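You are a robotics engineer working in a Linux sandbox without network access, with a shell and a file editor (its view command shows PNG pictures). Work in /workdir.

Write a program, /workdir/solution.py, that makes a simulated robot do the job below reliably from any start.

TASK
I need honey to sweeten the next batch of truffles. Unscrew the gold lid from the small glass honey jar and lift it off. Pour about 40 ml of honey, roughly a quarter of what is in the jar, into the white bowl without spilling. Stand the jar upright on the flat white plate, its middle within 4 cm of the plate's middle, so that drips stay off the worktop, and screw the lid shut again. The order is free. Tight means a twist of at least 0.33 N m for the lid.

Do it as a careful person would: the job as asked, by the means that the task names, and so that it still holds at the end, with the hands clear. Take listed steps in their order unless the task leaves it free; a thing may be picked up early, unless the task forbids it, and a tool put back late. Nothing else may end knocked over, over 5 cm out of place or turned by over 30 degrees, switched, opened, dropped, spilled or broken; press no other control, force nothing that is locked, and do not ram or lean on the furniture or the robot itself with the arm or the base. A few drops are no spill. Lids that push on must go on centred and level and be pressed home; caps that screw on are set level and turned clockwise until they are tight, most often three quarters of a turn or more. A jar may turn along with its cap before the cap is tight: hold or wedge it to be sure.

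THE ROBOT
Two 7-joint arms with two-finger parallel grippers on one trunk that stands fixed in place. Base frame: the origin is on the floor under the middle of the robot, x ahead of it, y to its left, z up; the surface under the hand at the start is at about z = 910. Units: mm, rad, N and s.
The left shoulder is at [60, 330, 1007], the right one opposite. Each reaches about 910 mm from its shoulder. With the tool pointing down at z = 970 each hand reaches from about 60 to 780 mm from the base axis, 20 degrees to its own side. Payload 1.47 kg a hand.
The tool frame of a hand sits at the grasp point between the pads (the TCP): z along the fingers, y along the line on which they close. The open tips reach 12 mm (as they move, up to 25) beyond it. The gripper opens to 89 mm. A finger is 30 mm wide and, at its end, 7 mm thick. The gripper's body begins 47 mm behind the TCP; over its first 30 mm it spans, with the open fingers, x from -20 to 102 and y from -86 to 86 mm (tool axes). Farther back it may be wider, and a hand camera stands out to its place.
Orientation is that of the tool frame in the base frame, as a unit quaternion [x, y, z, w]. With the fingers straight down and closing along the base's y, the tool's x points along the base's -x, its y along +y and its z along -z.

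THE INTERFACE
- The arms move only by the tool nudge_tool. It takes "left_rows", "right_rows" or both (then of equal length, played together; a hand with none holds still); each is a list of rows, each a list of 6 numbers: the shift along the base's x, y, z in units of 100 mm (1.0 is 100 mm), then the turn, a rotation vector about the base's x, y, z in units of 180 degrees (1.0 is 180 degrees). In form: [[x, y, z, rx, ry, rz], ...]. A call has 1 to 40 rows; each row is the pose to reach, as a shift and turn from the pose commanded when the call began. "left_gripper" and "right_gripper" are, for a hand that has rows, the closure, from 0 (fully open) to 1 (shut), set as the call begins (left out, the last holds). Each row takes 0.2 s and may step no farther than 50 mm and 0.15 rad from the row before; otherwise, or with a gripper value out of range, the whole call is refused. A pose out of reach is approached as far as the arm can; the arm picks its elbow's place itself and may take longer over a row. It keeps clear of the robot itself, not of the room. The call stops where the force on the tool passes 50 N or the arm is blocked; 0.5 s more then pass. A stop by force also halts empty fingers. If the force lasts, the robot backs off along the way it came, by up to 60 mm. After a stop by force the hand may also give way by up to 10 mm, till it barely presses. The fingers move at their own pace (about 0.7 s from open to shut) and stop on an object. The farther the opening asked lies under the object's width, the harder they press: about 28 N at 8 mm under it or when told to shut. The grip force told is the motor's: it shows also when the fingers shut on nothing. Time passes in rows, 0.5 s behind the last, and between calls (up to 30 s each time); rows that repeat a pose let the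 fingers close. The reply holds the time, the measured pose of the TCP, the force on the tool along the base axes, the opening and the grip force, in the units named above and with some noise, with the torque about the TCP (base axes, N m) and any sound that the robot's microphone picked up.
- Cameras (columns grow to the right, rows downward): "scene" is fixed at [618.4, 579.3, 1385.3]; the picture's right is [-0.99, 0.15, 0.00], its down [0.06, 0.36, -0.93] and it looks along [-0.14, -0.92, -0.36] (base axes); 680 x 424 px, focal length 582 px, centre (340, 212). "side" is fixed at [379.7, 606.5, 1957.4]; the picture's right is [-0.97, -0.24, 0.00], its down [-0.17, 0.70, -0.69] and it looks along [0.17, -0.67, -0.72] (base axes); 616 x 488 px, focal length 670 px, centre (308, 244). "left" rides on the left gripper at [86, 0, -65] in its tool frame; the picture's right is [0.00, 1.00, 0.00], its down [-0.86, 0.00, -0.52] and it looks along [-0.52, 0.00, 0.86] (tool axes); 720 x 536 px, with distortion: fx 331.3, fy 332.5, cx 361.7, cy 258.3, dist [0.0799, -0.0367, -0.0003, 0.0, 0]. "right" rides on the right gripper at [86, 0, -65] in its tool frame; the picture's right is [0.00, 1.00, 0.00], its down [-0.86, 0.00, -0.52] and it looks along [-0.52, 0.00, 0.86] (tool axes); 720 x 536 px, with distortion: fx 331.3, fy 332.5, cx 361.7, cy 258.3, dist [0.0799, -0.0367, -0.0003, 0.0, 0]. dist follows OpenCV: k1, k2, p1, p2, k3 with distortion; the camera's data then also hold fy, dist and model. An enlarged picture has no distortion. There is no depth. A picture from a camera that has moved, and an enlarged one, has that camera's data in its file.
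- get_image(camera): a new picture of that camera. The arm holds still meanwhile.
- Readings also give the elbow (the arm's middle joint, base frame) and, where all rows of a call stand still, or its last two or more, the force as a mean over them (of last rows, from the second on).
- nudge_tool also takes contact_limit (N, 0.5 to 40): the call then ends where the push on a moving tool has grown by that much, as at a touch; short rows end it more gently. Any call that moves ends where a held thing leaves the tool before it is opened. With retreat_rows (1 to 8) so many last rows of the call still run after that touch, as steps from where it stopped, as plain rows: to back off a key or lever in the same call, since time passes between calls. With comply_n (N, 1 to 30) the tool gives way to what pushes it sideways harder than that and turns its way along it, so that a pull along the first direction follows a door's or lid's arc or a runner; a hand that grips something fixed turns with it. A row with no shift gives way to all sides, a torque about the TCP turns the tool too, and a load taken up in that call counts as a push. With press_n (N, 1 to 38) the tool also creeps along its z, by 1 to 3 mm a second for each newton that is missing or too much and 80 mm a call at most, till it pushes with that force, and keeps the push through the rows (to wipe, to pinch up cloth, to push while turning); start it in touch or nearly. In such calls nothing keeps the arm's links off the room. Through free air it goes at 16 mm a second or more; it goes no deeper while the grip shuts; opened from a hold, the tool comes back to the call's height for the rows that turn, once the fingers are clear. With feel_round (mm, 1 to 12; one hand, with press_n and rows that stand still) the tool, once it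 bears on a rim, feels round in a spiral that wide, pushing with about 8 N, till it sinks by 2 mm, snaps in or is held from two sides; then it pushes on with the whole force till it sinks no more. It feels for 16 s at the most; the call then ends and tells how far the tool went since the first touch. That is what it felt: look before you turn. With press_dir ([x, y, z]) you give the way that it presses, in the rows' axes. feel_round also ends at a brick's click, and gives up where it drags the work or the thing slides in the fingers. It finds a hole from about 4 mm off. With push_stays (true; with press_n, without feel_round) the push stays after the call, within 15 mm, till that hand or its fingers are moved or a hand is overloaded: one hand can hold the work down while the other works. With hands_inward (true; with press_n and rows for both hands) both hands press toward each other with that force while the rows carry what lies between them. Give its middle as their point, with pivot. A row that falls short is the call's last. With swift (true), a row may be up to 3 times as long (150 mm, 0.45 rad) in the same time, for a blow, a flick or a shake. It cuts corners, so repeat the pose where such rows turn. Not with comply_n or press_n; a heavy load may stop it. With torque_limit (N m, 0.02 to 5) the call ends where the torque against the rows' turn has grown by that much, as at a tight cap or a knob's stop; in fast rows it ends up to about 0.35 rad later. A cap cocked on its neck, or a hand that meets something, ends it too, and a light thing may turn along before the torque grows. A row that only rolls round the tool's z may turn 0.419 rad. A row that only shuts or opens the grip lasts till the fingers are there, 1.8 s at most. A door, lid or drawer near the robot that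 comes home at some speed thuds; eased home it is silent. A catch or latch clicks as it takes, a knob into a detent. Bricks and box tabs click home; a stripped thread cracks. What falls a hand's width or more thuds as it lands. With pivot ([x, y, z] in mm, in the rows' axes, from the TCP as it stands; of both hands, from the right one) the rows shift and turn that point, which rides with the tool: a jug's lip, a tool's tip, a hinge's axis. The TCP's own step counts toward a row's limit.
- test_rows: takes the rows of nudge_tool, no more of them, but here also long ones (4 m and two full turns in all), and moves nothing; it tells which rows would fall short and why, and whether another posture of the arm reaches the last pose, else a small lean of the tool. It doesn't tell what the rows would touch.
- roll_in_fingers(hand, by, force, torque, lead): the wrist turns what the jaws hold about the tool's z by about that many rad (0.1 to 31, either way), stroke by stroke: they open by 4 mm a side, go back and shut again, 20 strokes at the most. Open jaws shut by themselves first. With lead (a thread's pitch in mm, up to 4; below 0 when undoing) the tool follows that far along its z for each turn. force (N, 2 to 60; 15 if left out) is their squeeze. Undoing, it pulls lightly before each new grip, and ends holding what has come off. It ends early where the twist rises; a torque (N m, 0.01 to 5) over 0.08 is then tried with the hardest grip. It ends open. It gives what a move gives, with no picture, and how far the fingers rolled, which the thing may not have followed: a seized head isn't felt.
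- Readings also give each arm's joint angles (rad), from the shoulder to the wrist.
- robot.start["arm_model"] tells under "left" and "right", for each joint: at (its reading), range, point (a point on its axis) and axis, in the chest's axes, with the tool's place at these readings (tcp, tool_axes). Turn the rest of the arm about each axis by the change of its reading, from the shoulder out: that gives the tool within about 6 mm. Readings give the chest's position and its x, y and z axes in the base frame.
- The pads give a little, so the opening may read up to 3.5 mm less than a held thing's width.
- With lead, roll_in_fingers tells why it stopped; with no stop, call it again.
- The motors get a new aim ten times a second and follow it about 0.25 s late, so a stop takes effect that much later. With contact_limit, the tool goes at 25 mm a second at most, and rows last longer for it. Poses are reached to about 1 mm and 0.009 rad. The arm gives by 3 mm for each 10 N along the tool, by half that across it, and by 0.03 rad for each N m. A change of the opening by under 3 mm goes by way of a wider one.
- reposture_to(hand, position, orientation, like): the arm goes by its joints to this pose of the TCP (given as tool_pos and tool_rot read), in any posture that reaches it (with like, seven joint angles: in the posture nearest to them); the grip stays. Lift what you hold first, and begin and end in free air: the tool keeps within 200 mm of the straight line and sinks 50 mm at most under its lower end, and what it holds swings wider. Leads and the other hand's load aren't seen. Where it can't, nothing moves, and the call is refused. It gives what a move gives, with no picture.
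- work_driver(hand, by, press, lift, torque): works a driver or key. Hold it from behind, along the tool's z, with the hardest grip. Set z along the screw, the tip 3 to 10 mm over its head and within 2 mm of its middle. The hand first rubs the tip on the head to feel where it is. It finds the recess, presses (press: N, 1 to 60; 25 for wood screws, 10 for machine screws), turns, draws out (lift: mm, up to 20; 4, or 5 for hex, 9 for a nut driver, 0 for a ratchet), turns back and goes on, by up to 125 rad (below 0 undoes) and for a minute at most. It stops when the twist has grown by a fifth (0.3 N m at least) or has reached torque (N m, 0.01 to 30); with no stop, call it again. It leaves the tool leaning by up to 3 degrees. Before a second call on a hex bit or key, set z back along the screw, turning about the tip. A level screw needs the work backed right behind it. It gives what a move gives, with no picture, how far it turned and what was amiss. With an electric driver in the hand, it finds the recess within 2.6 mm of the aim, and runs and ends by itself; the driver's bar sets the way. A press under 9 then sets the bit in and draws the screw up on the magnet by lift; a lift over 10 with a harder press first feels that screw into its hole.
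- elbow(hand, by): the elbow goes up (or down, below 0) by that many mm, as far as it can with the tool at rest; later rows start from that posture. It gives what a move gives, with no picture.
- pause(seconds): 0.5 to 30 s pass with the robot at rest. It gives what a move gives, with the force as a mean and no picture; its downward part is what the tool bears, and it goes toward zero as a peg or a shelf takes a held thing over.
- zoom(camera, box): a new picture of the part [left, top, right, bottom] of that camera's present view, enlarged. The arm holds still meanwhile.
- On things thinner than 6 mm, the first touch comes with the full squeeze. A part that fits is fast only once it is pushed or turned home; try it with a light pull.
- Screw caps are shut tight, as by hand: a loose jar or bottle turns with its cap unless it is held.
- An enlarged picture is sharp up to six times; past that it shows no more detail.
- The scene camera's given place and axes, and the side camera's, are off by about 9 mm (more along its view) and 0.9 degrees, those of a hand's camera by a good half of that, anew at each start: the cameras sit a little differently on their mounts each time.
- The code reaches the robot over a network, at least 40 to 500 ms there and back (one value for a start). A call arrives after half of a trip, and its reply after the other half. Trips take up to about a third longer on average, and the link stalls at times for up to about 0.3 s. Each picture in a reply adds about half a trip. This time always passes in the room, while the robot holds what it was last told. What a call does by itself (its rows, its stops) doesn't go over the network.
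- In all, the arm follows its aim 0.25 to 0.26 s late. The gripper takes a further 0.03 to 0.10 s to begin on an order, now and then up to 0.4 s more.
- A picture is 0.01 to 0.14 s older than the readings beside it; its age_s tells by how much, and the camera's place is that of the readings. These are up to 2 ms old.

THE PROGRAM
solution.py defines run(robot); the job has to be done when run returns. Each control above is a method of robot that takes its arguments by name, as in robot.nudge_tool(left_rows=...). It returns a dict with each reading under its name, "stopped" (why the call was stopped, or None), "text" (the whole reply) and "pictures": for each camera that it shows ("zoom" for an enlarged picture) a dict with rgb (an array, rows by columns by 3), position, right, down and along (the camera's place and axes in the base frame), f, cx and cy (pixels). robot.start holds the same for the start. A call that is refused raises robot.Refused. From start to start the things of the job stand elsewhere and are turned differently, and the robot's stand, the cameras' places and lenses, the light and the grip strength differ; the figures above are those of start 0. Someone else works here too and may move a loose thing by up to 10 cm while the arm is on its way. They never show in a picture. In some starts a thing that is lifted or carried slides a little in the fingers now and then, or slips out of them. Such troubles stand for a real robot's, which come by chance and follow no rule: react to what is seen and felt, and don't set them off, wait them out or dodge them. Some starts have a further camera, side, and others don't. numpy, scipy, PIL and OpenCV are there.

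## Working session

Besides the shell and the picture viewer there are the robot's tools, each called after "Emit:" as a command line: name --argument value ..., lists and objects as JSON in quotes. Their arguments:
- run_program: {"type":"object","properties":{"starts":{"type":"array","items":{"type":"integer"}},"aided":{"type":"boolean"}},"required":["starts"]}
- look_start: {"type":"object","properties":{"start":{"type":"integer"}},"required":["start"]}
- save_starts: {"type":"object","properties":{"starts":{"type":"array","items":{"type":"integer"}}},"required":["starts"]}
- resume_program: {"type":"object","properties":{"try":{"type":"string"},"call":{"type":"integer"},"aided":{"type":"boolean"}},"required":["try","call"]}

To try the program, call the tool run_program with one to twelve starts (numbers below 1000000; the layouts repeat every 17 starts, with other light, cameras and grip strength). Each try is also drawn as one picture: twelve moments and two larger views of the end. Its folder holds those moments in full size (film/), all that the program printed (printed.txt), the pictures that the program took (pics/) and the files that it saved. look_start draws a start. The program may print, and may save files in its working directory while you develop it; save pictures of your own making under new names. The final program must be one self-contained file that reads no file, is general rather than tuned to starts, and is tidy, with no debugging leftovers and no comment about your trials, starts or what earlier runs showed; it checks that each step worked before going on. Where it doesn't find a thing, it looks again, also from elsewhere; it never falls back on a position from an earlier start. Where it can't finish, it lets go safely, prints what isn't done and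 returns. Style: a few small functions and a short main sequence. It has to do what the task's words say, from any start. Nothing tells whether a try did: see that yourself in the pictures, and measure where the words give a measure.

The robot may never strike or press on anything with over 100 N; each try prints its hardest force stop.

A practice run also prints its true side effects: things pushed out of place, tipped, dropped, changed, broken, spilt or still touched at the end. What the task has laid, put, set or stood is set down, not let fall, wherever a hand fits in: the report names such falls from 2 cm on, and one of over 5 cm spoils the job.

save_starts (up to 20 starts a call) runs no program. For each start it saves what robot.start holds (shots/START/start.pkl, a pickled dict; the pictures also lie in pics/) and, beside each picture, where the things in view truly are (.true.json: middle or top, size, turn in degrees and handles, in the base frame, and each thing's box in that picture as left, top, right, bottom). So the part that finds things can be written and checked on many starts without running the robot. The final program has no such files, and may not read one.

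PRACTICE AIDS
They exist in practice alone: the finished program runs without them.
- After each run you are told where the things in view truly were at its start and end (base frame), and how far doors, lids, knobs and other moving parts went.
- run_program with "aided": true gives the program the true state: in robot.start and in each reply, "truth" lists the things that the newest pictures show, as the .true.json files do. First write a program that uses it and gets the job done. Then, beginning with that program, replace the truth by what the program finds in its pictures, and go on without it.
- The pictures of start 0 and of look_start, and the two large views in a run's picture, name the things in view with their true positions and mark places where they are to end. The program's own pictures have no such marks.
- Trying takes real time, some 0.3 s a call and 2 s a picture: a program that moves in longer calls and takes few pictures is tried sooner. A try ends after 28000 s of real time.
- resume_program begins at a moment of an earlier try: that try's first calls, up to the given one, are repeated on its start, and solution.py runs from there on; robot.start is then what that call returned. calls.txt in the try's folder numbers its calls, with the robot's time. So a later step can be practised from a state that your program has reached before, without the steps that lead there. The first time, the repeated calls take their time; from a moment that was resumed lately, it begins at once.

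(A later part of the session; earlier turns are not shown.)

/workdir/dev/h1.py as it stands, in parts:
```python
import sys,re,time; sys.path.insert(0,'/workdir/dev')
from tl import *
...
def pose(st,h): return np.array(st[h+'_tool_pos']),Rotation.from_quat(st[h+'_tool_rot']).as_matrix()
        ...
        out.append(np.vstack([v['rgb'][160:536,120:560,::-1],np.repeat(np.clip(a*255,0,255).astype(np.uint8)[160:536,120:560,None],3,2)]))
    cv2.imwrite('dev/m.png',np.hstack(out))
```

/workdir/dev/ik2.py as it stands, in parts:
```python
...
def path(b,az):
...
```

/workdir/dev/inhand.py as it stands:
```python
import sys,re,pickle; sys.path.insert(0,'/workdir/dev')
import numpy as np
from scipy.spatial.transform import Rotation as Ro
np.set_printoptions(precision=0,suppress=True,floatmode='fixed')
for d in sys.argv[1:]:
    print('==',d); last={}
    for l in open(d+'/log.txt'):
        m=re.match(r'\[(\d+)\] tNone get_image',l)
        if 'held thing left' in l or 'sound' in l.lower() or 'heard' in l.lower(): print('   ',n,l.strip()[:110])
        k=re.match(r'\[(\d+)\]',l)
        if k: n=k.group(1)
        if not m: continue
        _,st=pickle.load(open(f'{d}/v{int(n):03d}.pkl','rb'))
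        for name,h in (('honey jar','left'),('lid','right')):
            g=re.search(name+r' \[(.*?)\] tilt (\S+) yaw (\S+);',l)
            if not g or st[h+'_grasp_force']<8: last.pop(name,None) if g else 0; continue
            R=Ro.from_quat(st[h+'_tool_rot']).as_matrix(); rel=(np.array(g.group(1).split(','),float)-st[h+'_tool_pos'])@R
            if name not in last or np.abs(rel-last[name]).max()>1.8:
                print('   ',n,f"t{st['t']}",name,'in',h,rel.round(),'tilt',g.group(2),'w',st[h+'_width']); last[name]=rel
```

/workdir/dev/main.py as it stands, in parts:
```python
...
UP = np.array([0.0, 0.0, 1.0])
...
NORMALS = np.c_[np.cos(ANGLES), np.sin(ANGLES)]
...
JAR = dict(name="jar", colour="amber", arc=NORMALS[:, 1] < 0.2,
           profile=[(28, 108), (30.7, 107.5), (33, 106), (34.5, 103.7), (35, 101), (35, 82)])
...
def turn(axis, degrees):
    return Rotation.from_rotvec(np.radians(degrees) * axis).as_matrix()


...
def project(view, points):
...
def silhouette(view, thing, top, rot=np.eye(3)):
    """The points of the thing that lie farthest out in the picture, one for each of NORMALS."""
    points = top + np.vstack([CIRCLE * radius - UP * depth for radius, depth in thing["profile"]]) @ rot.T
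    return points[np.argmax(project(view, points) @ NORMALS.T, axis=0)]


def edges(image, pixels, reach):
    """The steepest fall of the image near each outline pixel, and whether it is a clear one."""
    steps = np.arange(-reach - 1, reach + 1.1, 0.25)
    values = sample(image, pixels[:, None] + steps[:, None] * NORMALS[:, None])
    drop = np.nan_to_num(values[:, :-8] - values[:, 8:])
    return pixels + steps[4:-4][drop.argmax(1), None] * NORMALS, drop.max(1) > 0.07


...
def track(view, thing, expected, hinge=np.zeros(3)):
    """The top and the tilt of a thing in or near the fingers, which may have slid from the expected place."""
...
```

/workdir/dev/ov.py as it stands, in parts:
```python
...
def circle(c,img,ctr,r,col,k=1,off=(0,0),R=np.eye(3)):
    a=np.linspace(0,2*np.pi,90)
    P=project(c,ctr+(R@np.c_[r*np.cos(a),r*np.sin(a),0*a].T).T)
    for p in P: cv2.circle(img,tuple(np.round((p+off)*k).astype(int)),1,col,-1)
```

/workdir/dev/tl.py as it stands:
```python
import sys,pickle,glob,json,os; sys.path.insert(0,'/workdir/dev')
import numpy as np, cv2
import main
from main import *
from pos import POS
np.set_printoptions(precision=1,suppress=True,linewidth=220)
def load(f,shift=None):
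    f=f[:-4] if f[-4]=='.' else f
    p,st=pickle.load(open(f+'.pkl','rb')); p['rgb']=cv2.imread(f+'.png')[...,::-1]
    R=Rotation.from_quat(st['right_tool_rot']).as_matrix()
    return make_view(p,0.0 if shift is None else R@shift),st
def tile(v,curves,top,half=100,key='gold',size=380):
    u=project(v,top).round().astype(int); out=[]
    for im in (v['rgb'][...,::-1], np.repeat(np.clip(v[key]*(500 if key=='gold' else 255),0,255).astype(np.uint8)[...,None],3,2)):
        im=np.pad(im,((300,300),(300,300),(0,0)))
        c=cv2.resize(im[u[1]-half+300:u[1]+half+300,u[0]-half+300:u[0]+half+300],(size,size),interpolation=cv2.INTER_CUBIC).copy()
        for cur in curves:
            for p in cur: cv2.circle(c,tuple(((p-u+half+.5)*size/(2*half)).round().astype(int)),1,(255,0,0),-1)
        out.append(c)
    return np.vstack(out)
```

```bash
cd /workdir; python dev/inhand.py runs/021_start*; for n in 27 31 34 36; do echo == $n; grep -E 'weigh|jar_mouth|present_jar|seat_lid|fingers rolled|went since|grips_fast|tighten|STEP|clear_spot' runs/021_start$n/log.txt | tr -s ' ' | tr '\n' ';' | cut -c1-1100; echo; done; grep -v '^      L' runs/021_start31/log.txt | awk '/STEP pour done/{f=1} /STEP close_jar done/{f=0} f' | cut -c1-200; grep -A70 'STEP close_jar done' runs/021_start31/log.txt | grep -E '# (fit|locate)'
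```

```text
== runs/021_start27
    20 t30.9 lid in right [ 0. -1.  9.] tilt 0 w 58.2
    25 t40.4 honey jar in left [-6.  0.  1.] tilt 0 w 68.3
    29 t65.2 lid in right [ 1. -0. 11.] tilt 0 w 58.4
    67 t187.4 honey jar in left [-1.  0. -0.] tilt 4 w 67.2
    88 t248.3 honey jar in left [-2.  0. -2.] tilt 1 w 67.5
    96 t260.1 lid in right [ 2. -1. 14.] tilt 0 w 58.3
== runs/021_start31
    20 t28.1 lid in right [ 0.  0. 11.] tilt 0 w 58.1
    25 t38.3 honey jar in left [-6.  0.  1.] tilt 0 w 69.1
    28 t61.9 lid in right [ 0. -0. 10.] tilt 0 w 57.9
    33 t72.1 lid in right [-1. -0.  6.] tilt 43 w 57.9
    92 t243.6 lid in right [ 1. -0. 12.] tilt 1 w 58.7
== runs/021_start34
    18 stopped in row 5 (right hand): the held thing left the tool; the commanded pose is now the measured one
    32 t53.1 lid in right [ 0. -0.  8.] tilt 0 w 58.5
    37 t62.8 honey jar in left [-7.  0.  0.] tilt 0 w 67.6
    40 t86.9 lid in right [-0.  0.  8.] tilt 0 w 58.3
    45 t97.6 lid in right [-0. -0.  3.] tilt 40 w 58.3
    87 t227.9 honey jar in left [-5. -0. -0.] tilt 2 w 67.3
    91 t248.9 lid in right [ 2. -0.  8.] tilt 0 w 58.4
    95 t268.9 honey jar in left [-5.  0. -2.] tilt 1 w 67.7
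    109 heard: thud
    109 stopped in row 9 (right hand): the held thing left the tool; the commanded pose is now the measured one
    110 t304.6 lid in right [-67. -39. 156.] tilt 8 w 0.1
    113 t309.2 lid in right [-27. -43.  28.] tilt 8 w 0.1
    127 t332.1 lid in right [2. 0. 8.] tilt 1 w 59.1
== runs/021_start36
    20 t31.2 lid in right [1. 0. 7.] tilt 1 w 58.7
    25 t40.9 honey jar in left [-7.  0. -2.] tilt 1 w 67.1
    28 t64.7 lid in right [1. 0. 9.] tilt 1 w 58.8
    93 heard: thud
    93 stopped in row 9 (right hand): the held thing left the tool; the commanded pose is now the measured one
    94 t255.8 lid in right [-253. -174.   89.] tilt 90 w 0.0
    97 t260.1 lid in right [-186. -183.  -22.] tilt 90 w 0.0
== 27
 # STEP get_ready done; # clear_spot [ 520. -200. 1171.]; fingers rolled: -5.76; # jar_mouth (array([ 518. , -200.4, 1173.5]), np.float64(-1.3128288827725942)); # STEP open_jar done; # weigh 284.99231884682206; # weigh 249.8169444803377; # STEP pour done; # jar_mouth (array([ 518.4, -201.2, 1175.5]), np.float64(-1.0731329973900725)); # present_jar [ 518.4 -201.2 1175.5]; # jar_mouth (array([ 518.9, -200.5, 1173.8]), np.float64(-0.9958977935036266)); the right tool went since the first touch: [-0.4, 3.4, -7.1]; # jar_mouth (array([ 518.4, -198.5, 1172.2]), np.float64(-1.391619266843278)); # seat_lid None; fingers rolled: 4.451; fingers rolled: 0.035; # grips_fast True; # tighten True; # STEP close_jar done; # STEP place_jar done; # STEP let_go done;

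== 31
 # STEP get_ready done; # clear_spot [ 440. -260. 1171.]; fingers rolled: -5.76; # jar_mouth (array([ 443.5, -259.8, 1182.2]), np.float64(0.05957989922763519)); # STEP open_jar done; # weigh 285.7101836298115; # weigh 242.63829665044295; # STEP pour done; # jar_mouth (array([ 438.9, -259.8, 1179. ]), np.float64(0.4666282875292159)); # present_jar [ 438.9 -259.8 1179. ]; # jar_mouth (array([ 439.5, -259.6, 1177.2]), np.float64(0.6911051834949624)); # seat_lid None; fingers rolled: 4.573; fingers rolled: 0.017; # grips_fast True; # tighten True; # STEP close_jar done; # STEP place_jar done; # STEP let_go done;

== 34
 # STEP get_ready done; # STEP open_jar FAILED the jar did not come up with the hand; # clear_spot [ 500. -120. 1171.]; fingers rolled: -5.934; # jar_mouth (array([ 492.7, -126.4, 1175.3]), np.float64(-1.0201946683038794)); # STEP open_jar done; # weigh 284.99231884682206; # weigh 247.6633501313693; # STEP pour done; # jar_mouth (array([ 502.1, -121.3, 1177.9]), np.float64(0.8747676941176279)); # present_jar [ 502.1 -121.3 1177.9]; the right tool went since the first touch: [0.4, -1.7, 0.9]; # jar_mouth (array([ 502.3, -120.8, 1175.5]), np.float64(-0.1563517118375568)); # seat_lid None; fingers rolled: 4.451; fingers rolled: 0.017; # grips_fast True; # tighten True; # STEP close_jar done; # STEP place_jar FAILED no support was felt under the load; # STEP place_jar done; # STEP let_go done;

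== 36
 # STEP get_ready done; # clear_spot [ 420. -140. 1171.]; fingers rolled: -6.109; # jar_mouth (array([ 421.2, -132.9, 1181.5]), np.float64(-0.7619846910399515)); # STEP open_jar done; # weigh 283.5565892808431; # weigh 246.22762056539034; # STEP pour done; # jar_mouth (array([ 420.6, -140.3, 1176.9]), np.float64(1.8693927162520811)); # present_jar [ 420.6 -140.3 1176.9]; # jar_mouth (array([ 420.7, -139.8, 1175.3]), np.float64(1.836757344977578)); the right tool went since the first touch: [0.6, 2.4, -7.7]; # jar_mouth (array([ 420.3, -136.9, 1173. ]), np.float64(0.15931382011039086)); # seat_lid None; fingers rolled: 4.573; fingers rolled: 0.017; # grips_fast True; # tighten True; # STEP close_jar done; # STEP place_jar FAILED no support was felt under the load; # STEP place_jar FAILED the lid was not found; # STEP place_jar FAILED the lid was not found; # STEP place_jar FAILED the lid was not found; # STEP place_jar FAILED the lid was not found; # STEP let_go done;

   # STEP pour done
[64] t181.6 nudge_tool {'right_rows': 13}
      R p[440.1, -260.7, 1238.6] F[0.4, -0.8, -1.0] T[-0.04, 0.01, -0.01] w57.9 g27.5 q[ 0.4 -0.2 -0.1  1.4 -0.   1.9 -2.7]
[65] t186.4 nudge_tool {'left_rows': 17}
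      R p[440.0, -260.7, 1239.0] F[-0.2, 0.6, 0.4] T[-0.01, 0.01, -0.03] w57.9 g26.9 q[ 0.4 -0.2 -0.1  1.4 -0.   1.9 -2.7]
[66] tNone get_image {'camera': 'left'} honey jar [440.0, -260.0, 1119.0] tilt 0 yaw 41.0; cereal bowl [578.0, -52.0, 944.0] tilt 0 yaw -15.0; lid [441.0, -261.0, 1233.0] tilt 1 yaw 11.0;
   # fit jar [ 438.9 -259.8 1179. ] tilt 0.5 match 0.80
   # jar_mouth (array([ 438.9, -259.8, 1179. ]), np.float64(0.4666282875292159))
   # present_jar [ 438.9 -259.8 1179. ]
[67] tNone get_image {'camera': 'right'} honey jar [440.0, -260.0, 1119.0] tilt 0 yaw 41.0; cereal bowl [578.0, -52.0, 944.0] tilt 0 yaw -15.0; lid [441.0, -261.0, 1233.0] tilt 1 yaw 11.0;
   # fit lid [ 440.2 -260.7 1240.2] tilt 0.0 match 0.60
[68] t188.4 nudge_tool {'right_rows': 3}
      R p[438.7, -259.0, 1198.4] F[-0.9, -0.3, 0.3] T[0.0, -0.02, 0.02] w57.9 g27.3 q[ 0.4 -0.2 -0.1  1.6 -0.   1.8 -2.7]
[69] tNone get_image {'camera': 'right'} honey jar [440.0, -260.0, 1119.0] tilt 0 yaw 41.0; cereal bowl [578.0, -52.0, 944.0] tilt 0 yaw -15.0; lid [440.0, -260.0, 1193.0] tilt 1 yaw 11.0;
   # fit lid [ 439.1 -259.3 1199.9] tilt 0.0 match 0.74
[70] t189.6 nudge_tool {'right_rows': 1}
      R p[438.5, -259.5, 1185.4] F[-0.7, 0.5, 0.0] T[-0.01, 0.0, -0.01] w57.9 g27.9 q[ 0.4 -0.2 -0.1  1.7 -0.   1.7 -2.7]
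[71] t190.4 nudge_tool {'right_rows': 1}
      R p[438.6, -259.6, 1186.4] F[0.0, -0.3, -0.2] T[-0.03, -0.03, -0.03] w57.9 g26.8 q[ 0.4 -0.2 -0.1  1.7 -0.   1.7 -2.7]
[72] t193.2 nudge_tool {'right_rows': 13, 'contact_limit': 3}
      R p[439.0, -259.4, 1170.4] F[-0.3, 0.1, 1.0] T[0.01, -0.07, -0.01] w57.9 g27.5 q[ 0.4 -0.3 -0.1  1.7 -0.   1.7 -2.7]
      stopped in row 11 (right hand): the force on the tool changed by as much as was asked; the commanded pose now lies on the row's line, as far along as the tool got
[73] tNone get_image {'camera': 'right'} honey jar [440.0, -260.0, 1117.0] tilt 0 yaw 41.0; cereal bowl [578.0, -52.0, 944.0] tilt 0 yaw -15.0; lid [440.0, -260.0, 1165.0] tilt 0 yaw 11.0;
   # fit lid [ 438.7 -259.4 1172.1] tilt 0.0 match 0.82
[74] tNone get_image {'camera': 'left'} honey jar [440.0, -260.0, 1117.0] tilt 0 yaw 41.0; cereal bowl [578.0, -52.0, 944.0] tilt 0 yaw -15.0; lid [440.0, -260.0, 1164.0] tilt 0 yaw 11.0;
   # fit jar [ 439.5 -259.6 1177.2] tilt 0.8 match 0.80
   # jar_mouth (array([ 439.5, -259.6, 1177.2]), np.float64(0.6911051834949624))
   # seat_lid None
[75] t211.1 roll_in_fingers {'hand': 'right', 'by': 12, 'force': 28, 'torque': 0.6, 'lead': 3}
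      R p[439.7, -259.2, 1167.4] F[0.0, 0.13, 0.06] T[0.03, 0.01, -0.03] w71.8 g0.1 q[-0.1 -0.3  0.2  1.7  0.1  1.7  1.1]
      fingers rolled: 4.573
      strokes: 3
      stopped: the twist at the wrist rose to the torque asked for
[76] t212.1 nudge_tool {'right_rows': 1, 'right_gripper': 0.12}
      R p[439.7, -259.2, 1167.4] F[-0.13, -0.22, 0.05] T[0.02, 0.0, -0.03] w77.9 g0.1 q[-0.1 -0.3  0.2  1.7  0.1  1.7  1.1]
[77] tNone get_image {'camera': 'right'} honey jar [440.0, -260.0, 1116.0] tilt 0 yaw 30.0; cereal bowl [578.0, -52.0, 944.0] tilt 0 yaw -15.0; lid [440.0, -260.0, 1161.0] tilt 0 yaw 91.0;
   # fit lid [ 439.8 -259.6 1169. ] tilt 0.0 match 0.72
[78] t214.8 nudge_tool {'right_rows': 9}
      R p[439.6, -259.2, 1171.4] F[-0.2, -0.3, 0.2] T[-0.01, -0.01, 0.0] w77.9 g0.0 q[ 0.1 -0.3  0.1  1.7  0.   1.7 -0.1]
[79] t226.5 roll_in_fingers {'hand': 'right', 'by': 12, 'force': 28, 'torque': 0.6, 'lead': 3}
      R p[439.5, -259.7, 1171.6] F[0.09, -0.07, -0.03] T[0.03, -0.02, 0.0] w72.3 g0.0 q[ 0.1 -0.3  0.1  1.7  0.   1.7 -0. ]
      fingers rolled: 0.017
      strokes: 2
      stopped: the twist at the wrist rose to the torque asked for
[80] t228.2 nudge_tool {'right_rows': 1, 'right_gripper': 1}
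      R p[439.1, -259.8, 1171.9] F[0.09, -0.18, 0.22] T[-0.05, -0.01, -0.01] w58.2 g27.3 q[ 0.1 -0.3  0.1  1.7  0.   1.7  0. ]
[81] t230.1 nudge_tool {'right_rows': 9, 'contact_limit': 4}
      R p[439.0, -260.0, 1173.9] F[-0.6, -0.1, -2.3] T[-0.01, 0.01, -0.01] w58.2 g28.2 q[ 0.1 -0.3  0.1  1.7  0.   1.7 -0. ]
      stopped in row 6 (right hand): the force on the tool changed by as much as was asked; the commanded pose now lies on the row's line, as far along as the tool got
[82] t230.9 nudge_tool {'right_rows': 1}
      R p[439.2, -260.0, 1172.6] F[-0.9, -0.8, 1.0] T[0.06, 0.04, 0.05] w58.2 g28.7 q[ 0.1 -0.3  0.1  1.7  0.   1.7 -0. ]
   # grips_fast True
   # tighten True
   # fit lid [ 439.6 -258.8 1171. ] tilt 0.0 match 0.72
   # fit plate [ 542.  -455.3  931.7] tilt 0.0 match 0.79
   # fit plate [200.  55. 930.] tilt 0.0 match 0.00
   # fit plate [ 515.5 -283.3  930.8] tilt 0.0 match 0.11
   # locate plate [ 542.  -455.3  931.7]
   # fit plate [ 540.5 -456.2  932.2] tilt 0.0 match 0.71
   # fit lid [ 543.9 -453.2 1011.9] tilt 0.0 match 0.85
   # fit lid [ 544.2 -453.4 1008.1] tilt 0.0 match 0.85
   # fit lid [ 563. -473. 1009.] tilt 0.0 match 0.00
   # locate lid [ 543.9 -453.2 1011.9]
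   # fit plate [ 540.5 -454.7  931. ] tilt 0.0 match 1.00
   # fit plate [ 247.  -393.   928.6] tilt 0.0 match 0.08
   # fit plate [409.5 -93.  930.8] tilt 0.0 match 0.08
   # locate plate [ 540.5 -454.7  931. ]
```

```bash
cd /workdir; cat > dev/h5.py <<'E'
import sys; sys.path.insert(0,'/workdir/dev')
from h1 import *
out=[]
for f in sys.argv[1:]:
    v,st=load(f); p,R=pose(st,'left')
    top,tilt=track(v,JAR,p+66*UP,R[:,1]); px=project(v,silhouette(v,JAR,top,turn(R[:,1],tilt)))
    found,clear=edges(v['amber'],px,4)
    print(f,(top-p)@R,round(tilt,1),((found-px)*NORMALS).sum(1)[JAR['arc']][np.r_[3:41,0:3]].round(1))
    c=np.hstack([cv2.resize(im[170:400,160:560],None,fx=2.2,fy=2.2,interpolation=cv2.INTER_CUBIC) for im in (v['rgb'][...,::-1],np.repeat((v['amber']*800).astype(np.uint8)[...,None],3,2))])
    for a,b in zip(px[JAR['arc']],found[JAR['arc']]):
        for o in (0,880):
            cv2.circle(c,tuple(((a-[160,170]+.5)*2.2+[o,0]).round().astype(int)),2,(255,0,0),-1); cv2.circle(c,tuple(((b-[160,170]+.5)*2.2+[o,0]).round().astype(int)),1,(0,0,255),-1)
    out.append(c)
cv2.imwrite('dev/m.png',np.vstack(out))
E
grep "camera': 'left'" runs/021_start27/log.txt | cut -c1-110; python dev/h5.py runs/021_start27/v028 runs/021_start27/v067
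```

```text
[29] tNone get_image {'camera': 'left'} honey jar [522.0, -202.0, 1118.0] tilt 0 yaw 119.0; cereal bowl [480.0
[67] tNone get_image {'camera': 'left'} honey jar [520.0, -202.0, 1116.0] tilt 4 yaw 120.0; cereal bowl [480.0
[75] tNone get_image {'camera': 'left'} honey jar [520.0, -201.0, 1114.0] tilt 4 yaw 120.0; cereal bowl [480.0
[78] tNone get_image {'camera': 'left'} honey jar [520.0, -200.0, 1113.0] tilt 2 yaw 120.0; cereal bowl [480.0Traceback (most recent call last):
  File "/workdir/dev/h5.py", line 5, in <module>
    v,st=load(f); p,R=pose(st,'left')
         ~~~~^^^
  File "/workdir/dev/tl.py", line 9, in load
    p,st=pickle.load(open(f+'.pkl','rb')); p['rgb']=cv2.imread(f+'.png')[...,::-1]
                     ~~~~^^^^^^^^^^^^^^^
FileNotFoundError: [Errno 2] No such file or directory: 'runs/021_start27/v028.pkl'
```

View /workdir/dev/m.png

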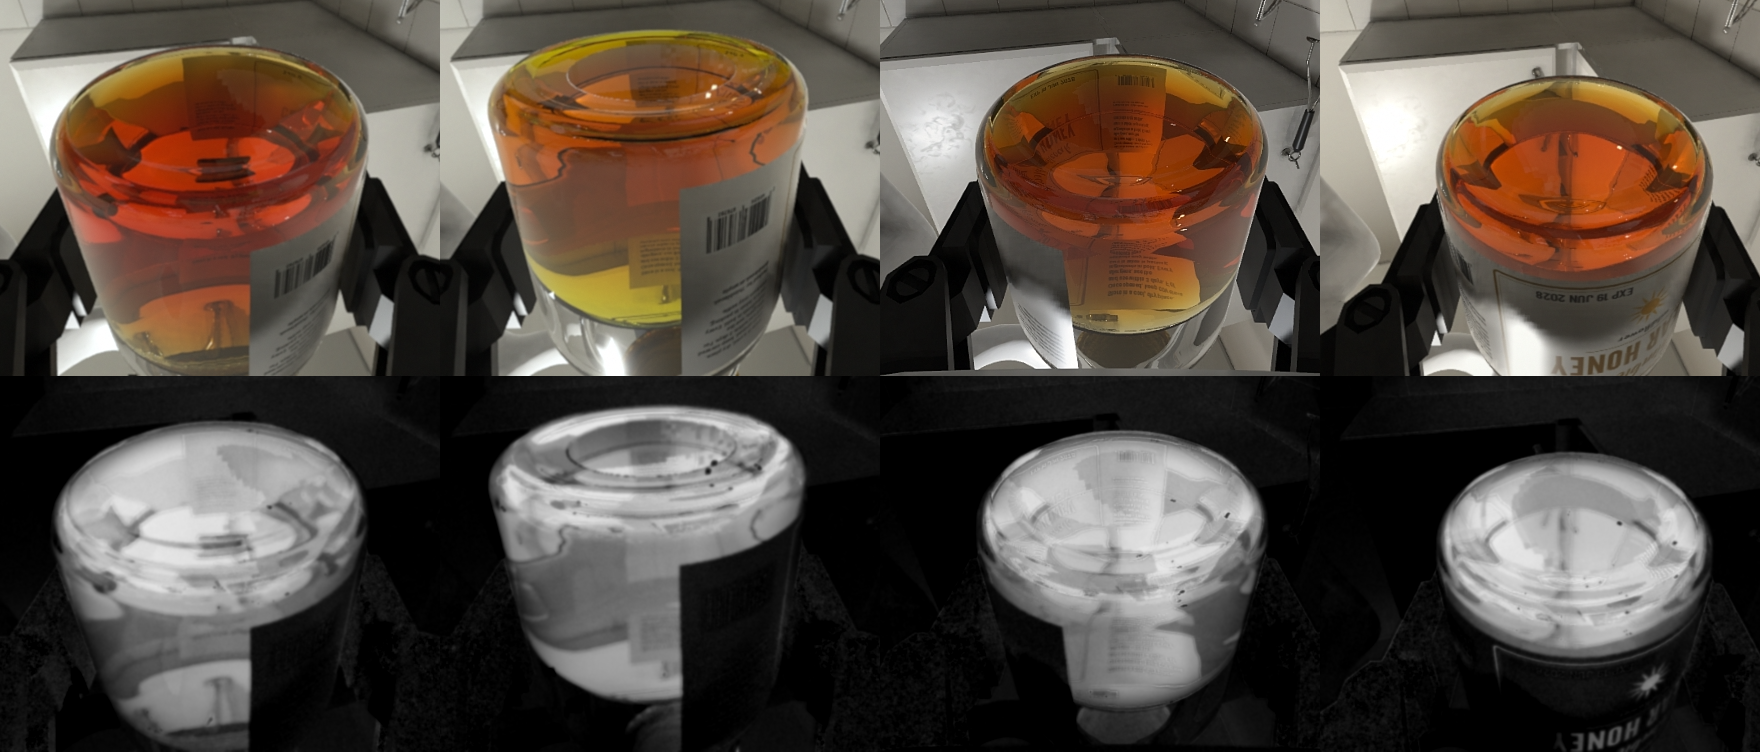

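```bash
cd /workdir; python dev/h5.py runs/021_start27/v029 runs/021_start27/v067
```

```text
runs/021_start27/v029 [-61.9  -3.5  -2.9] -1.3 [-1.  -0.5  0.5  4.   3.5  2.5  2.5  2.3  0.  -0.2 -2.2 -2.5 -1.  -0.2  0.2 -0.3 -0.5 -0.5  0.   0.2  0.2  0.   0.   0.  -0.2  0.5  1.5  2.   0.7  0.2  0.  -2.5 -1.7  0.3  0.  -0.3  0.   0.   0.  -0.3  0.3]
runs/021_start27/v067 [-57.2  -3.3  -4.4] -2.1 [ 0.3  1.2 -1.5 -0.5 -1.  -0.5  0.5  1.3  0.2  0.   0.   0.  -0.5 -0.5  1.7  1.7  2.   1.5 -0.7 -1.  -2.  -0.7 -0.3  0.3  1.   1.3  2.2  1.7  0.7 -0.5 -0.8 -1.3  0.   0.  -0.3 -0.5 -0.7 -0.2  0.5  2.2  2.5]
```

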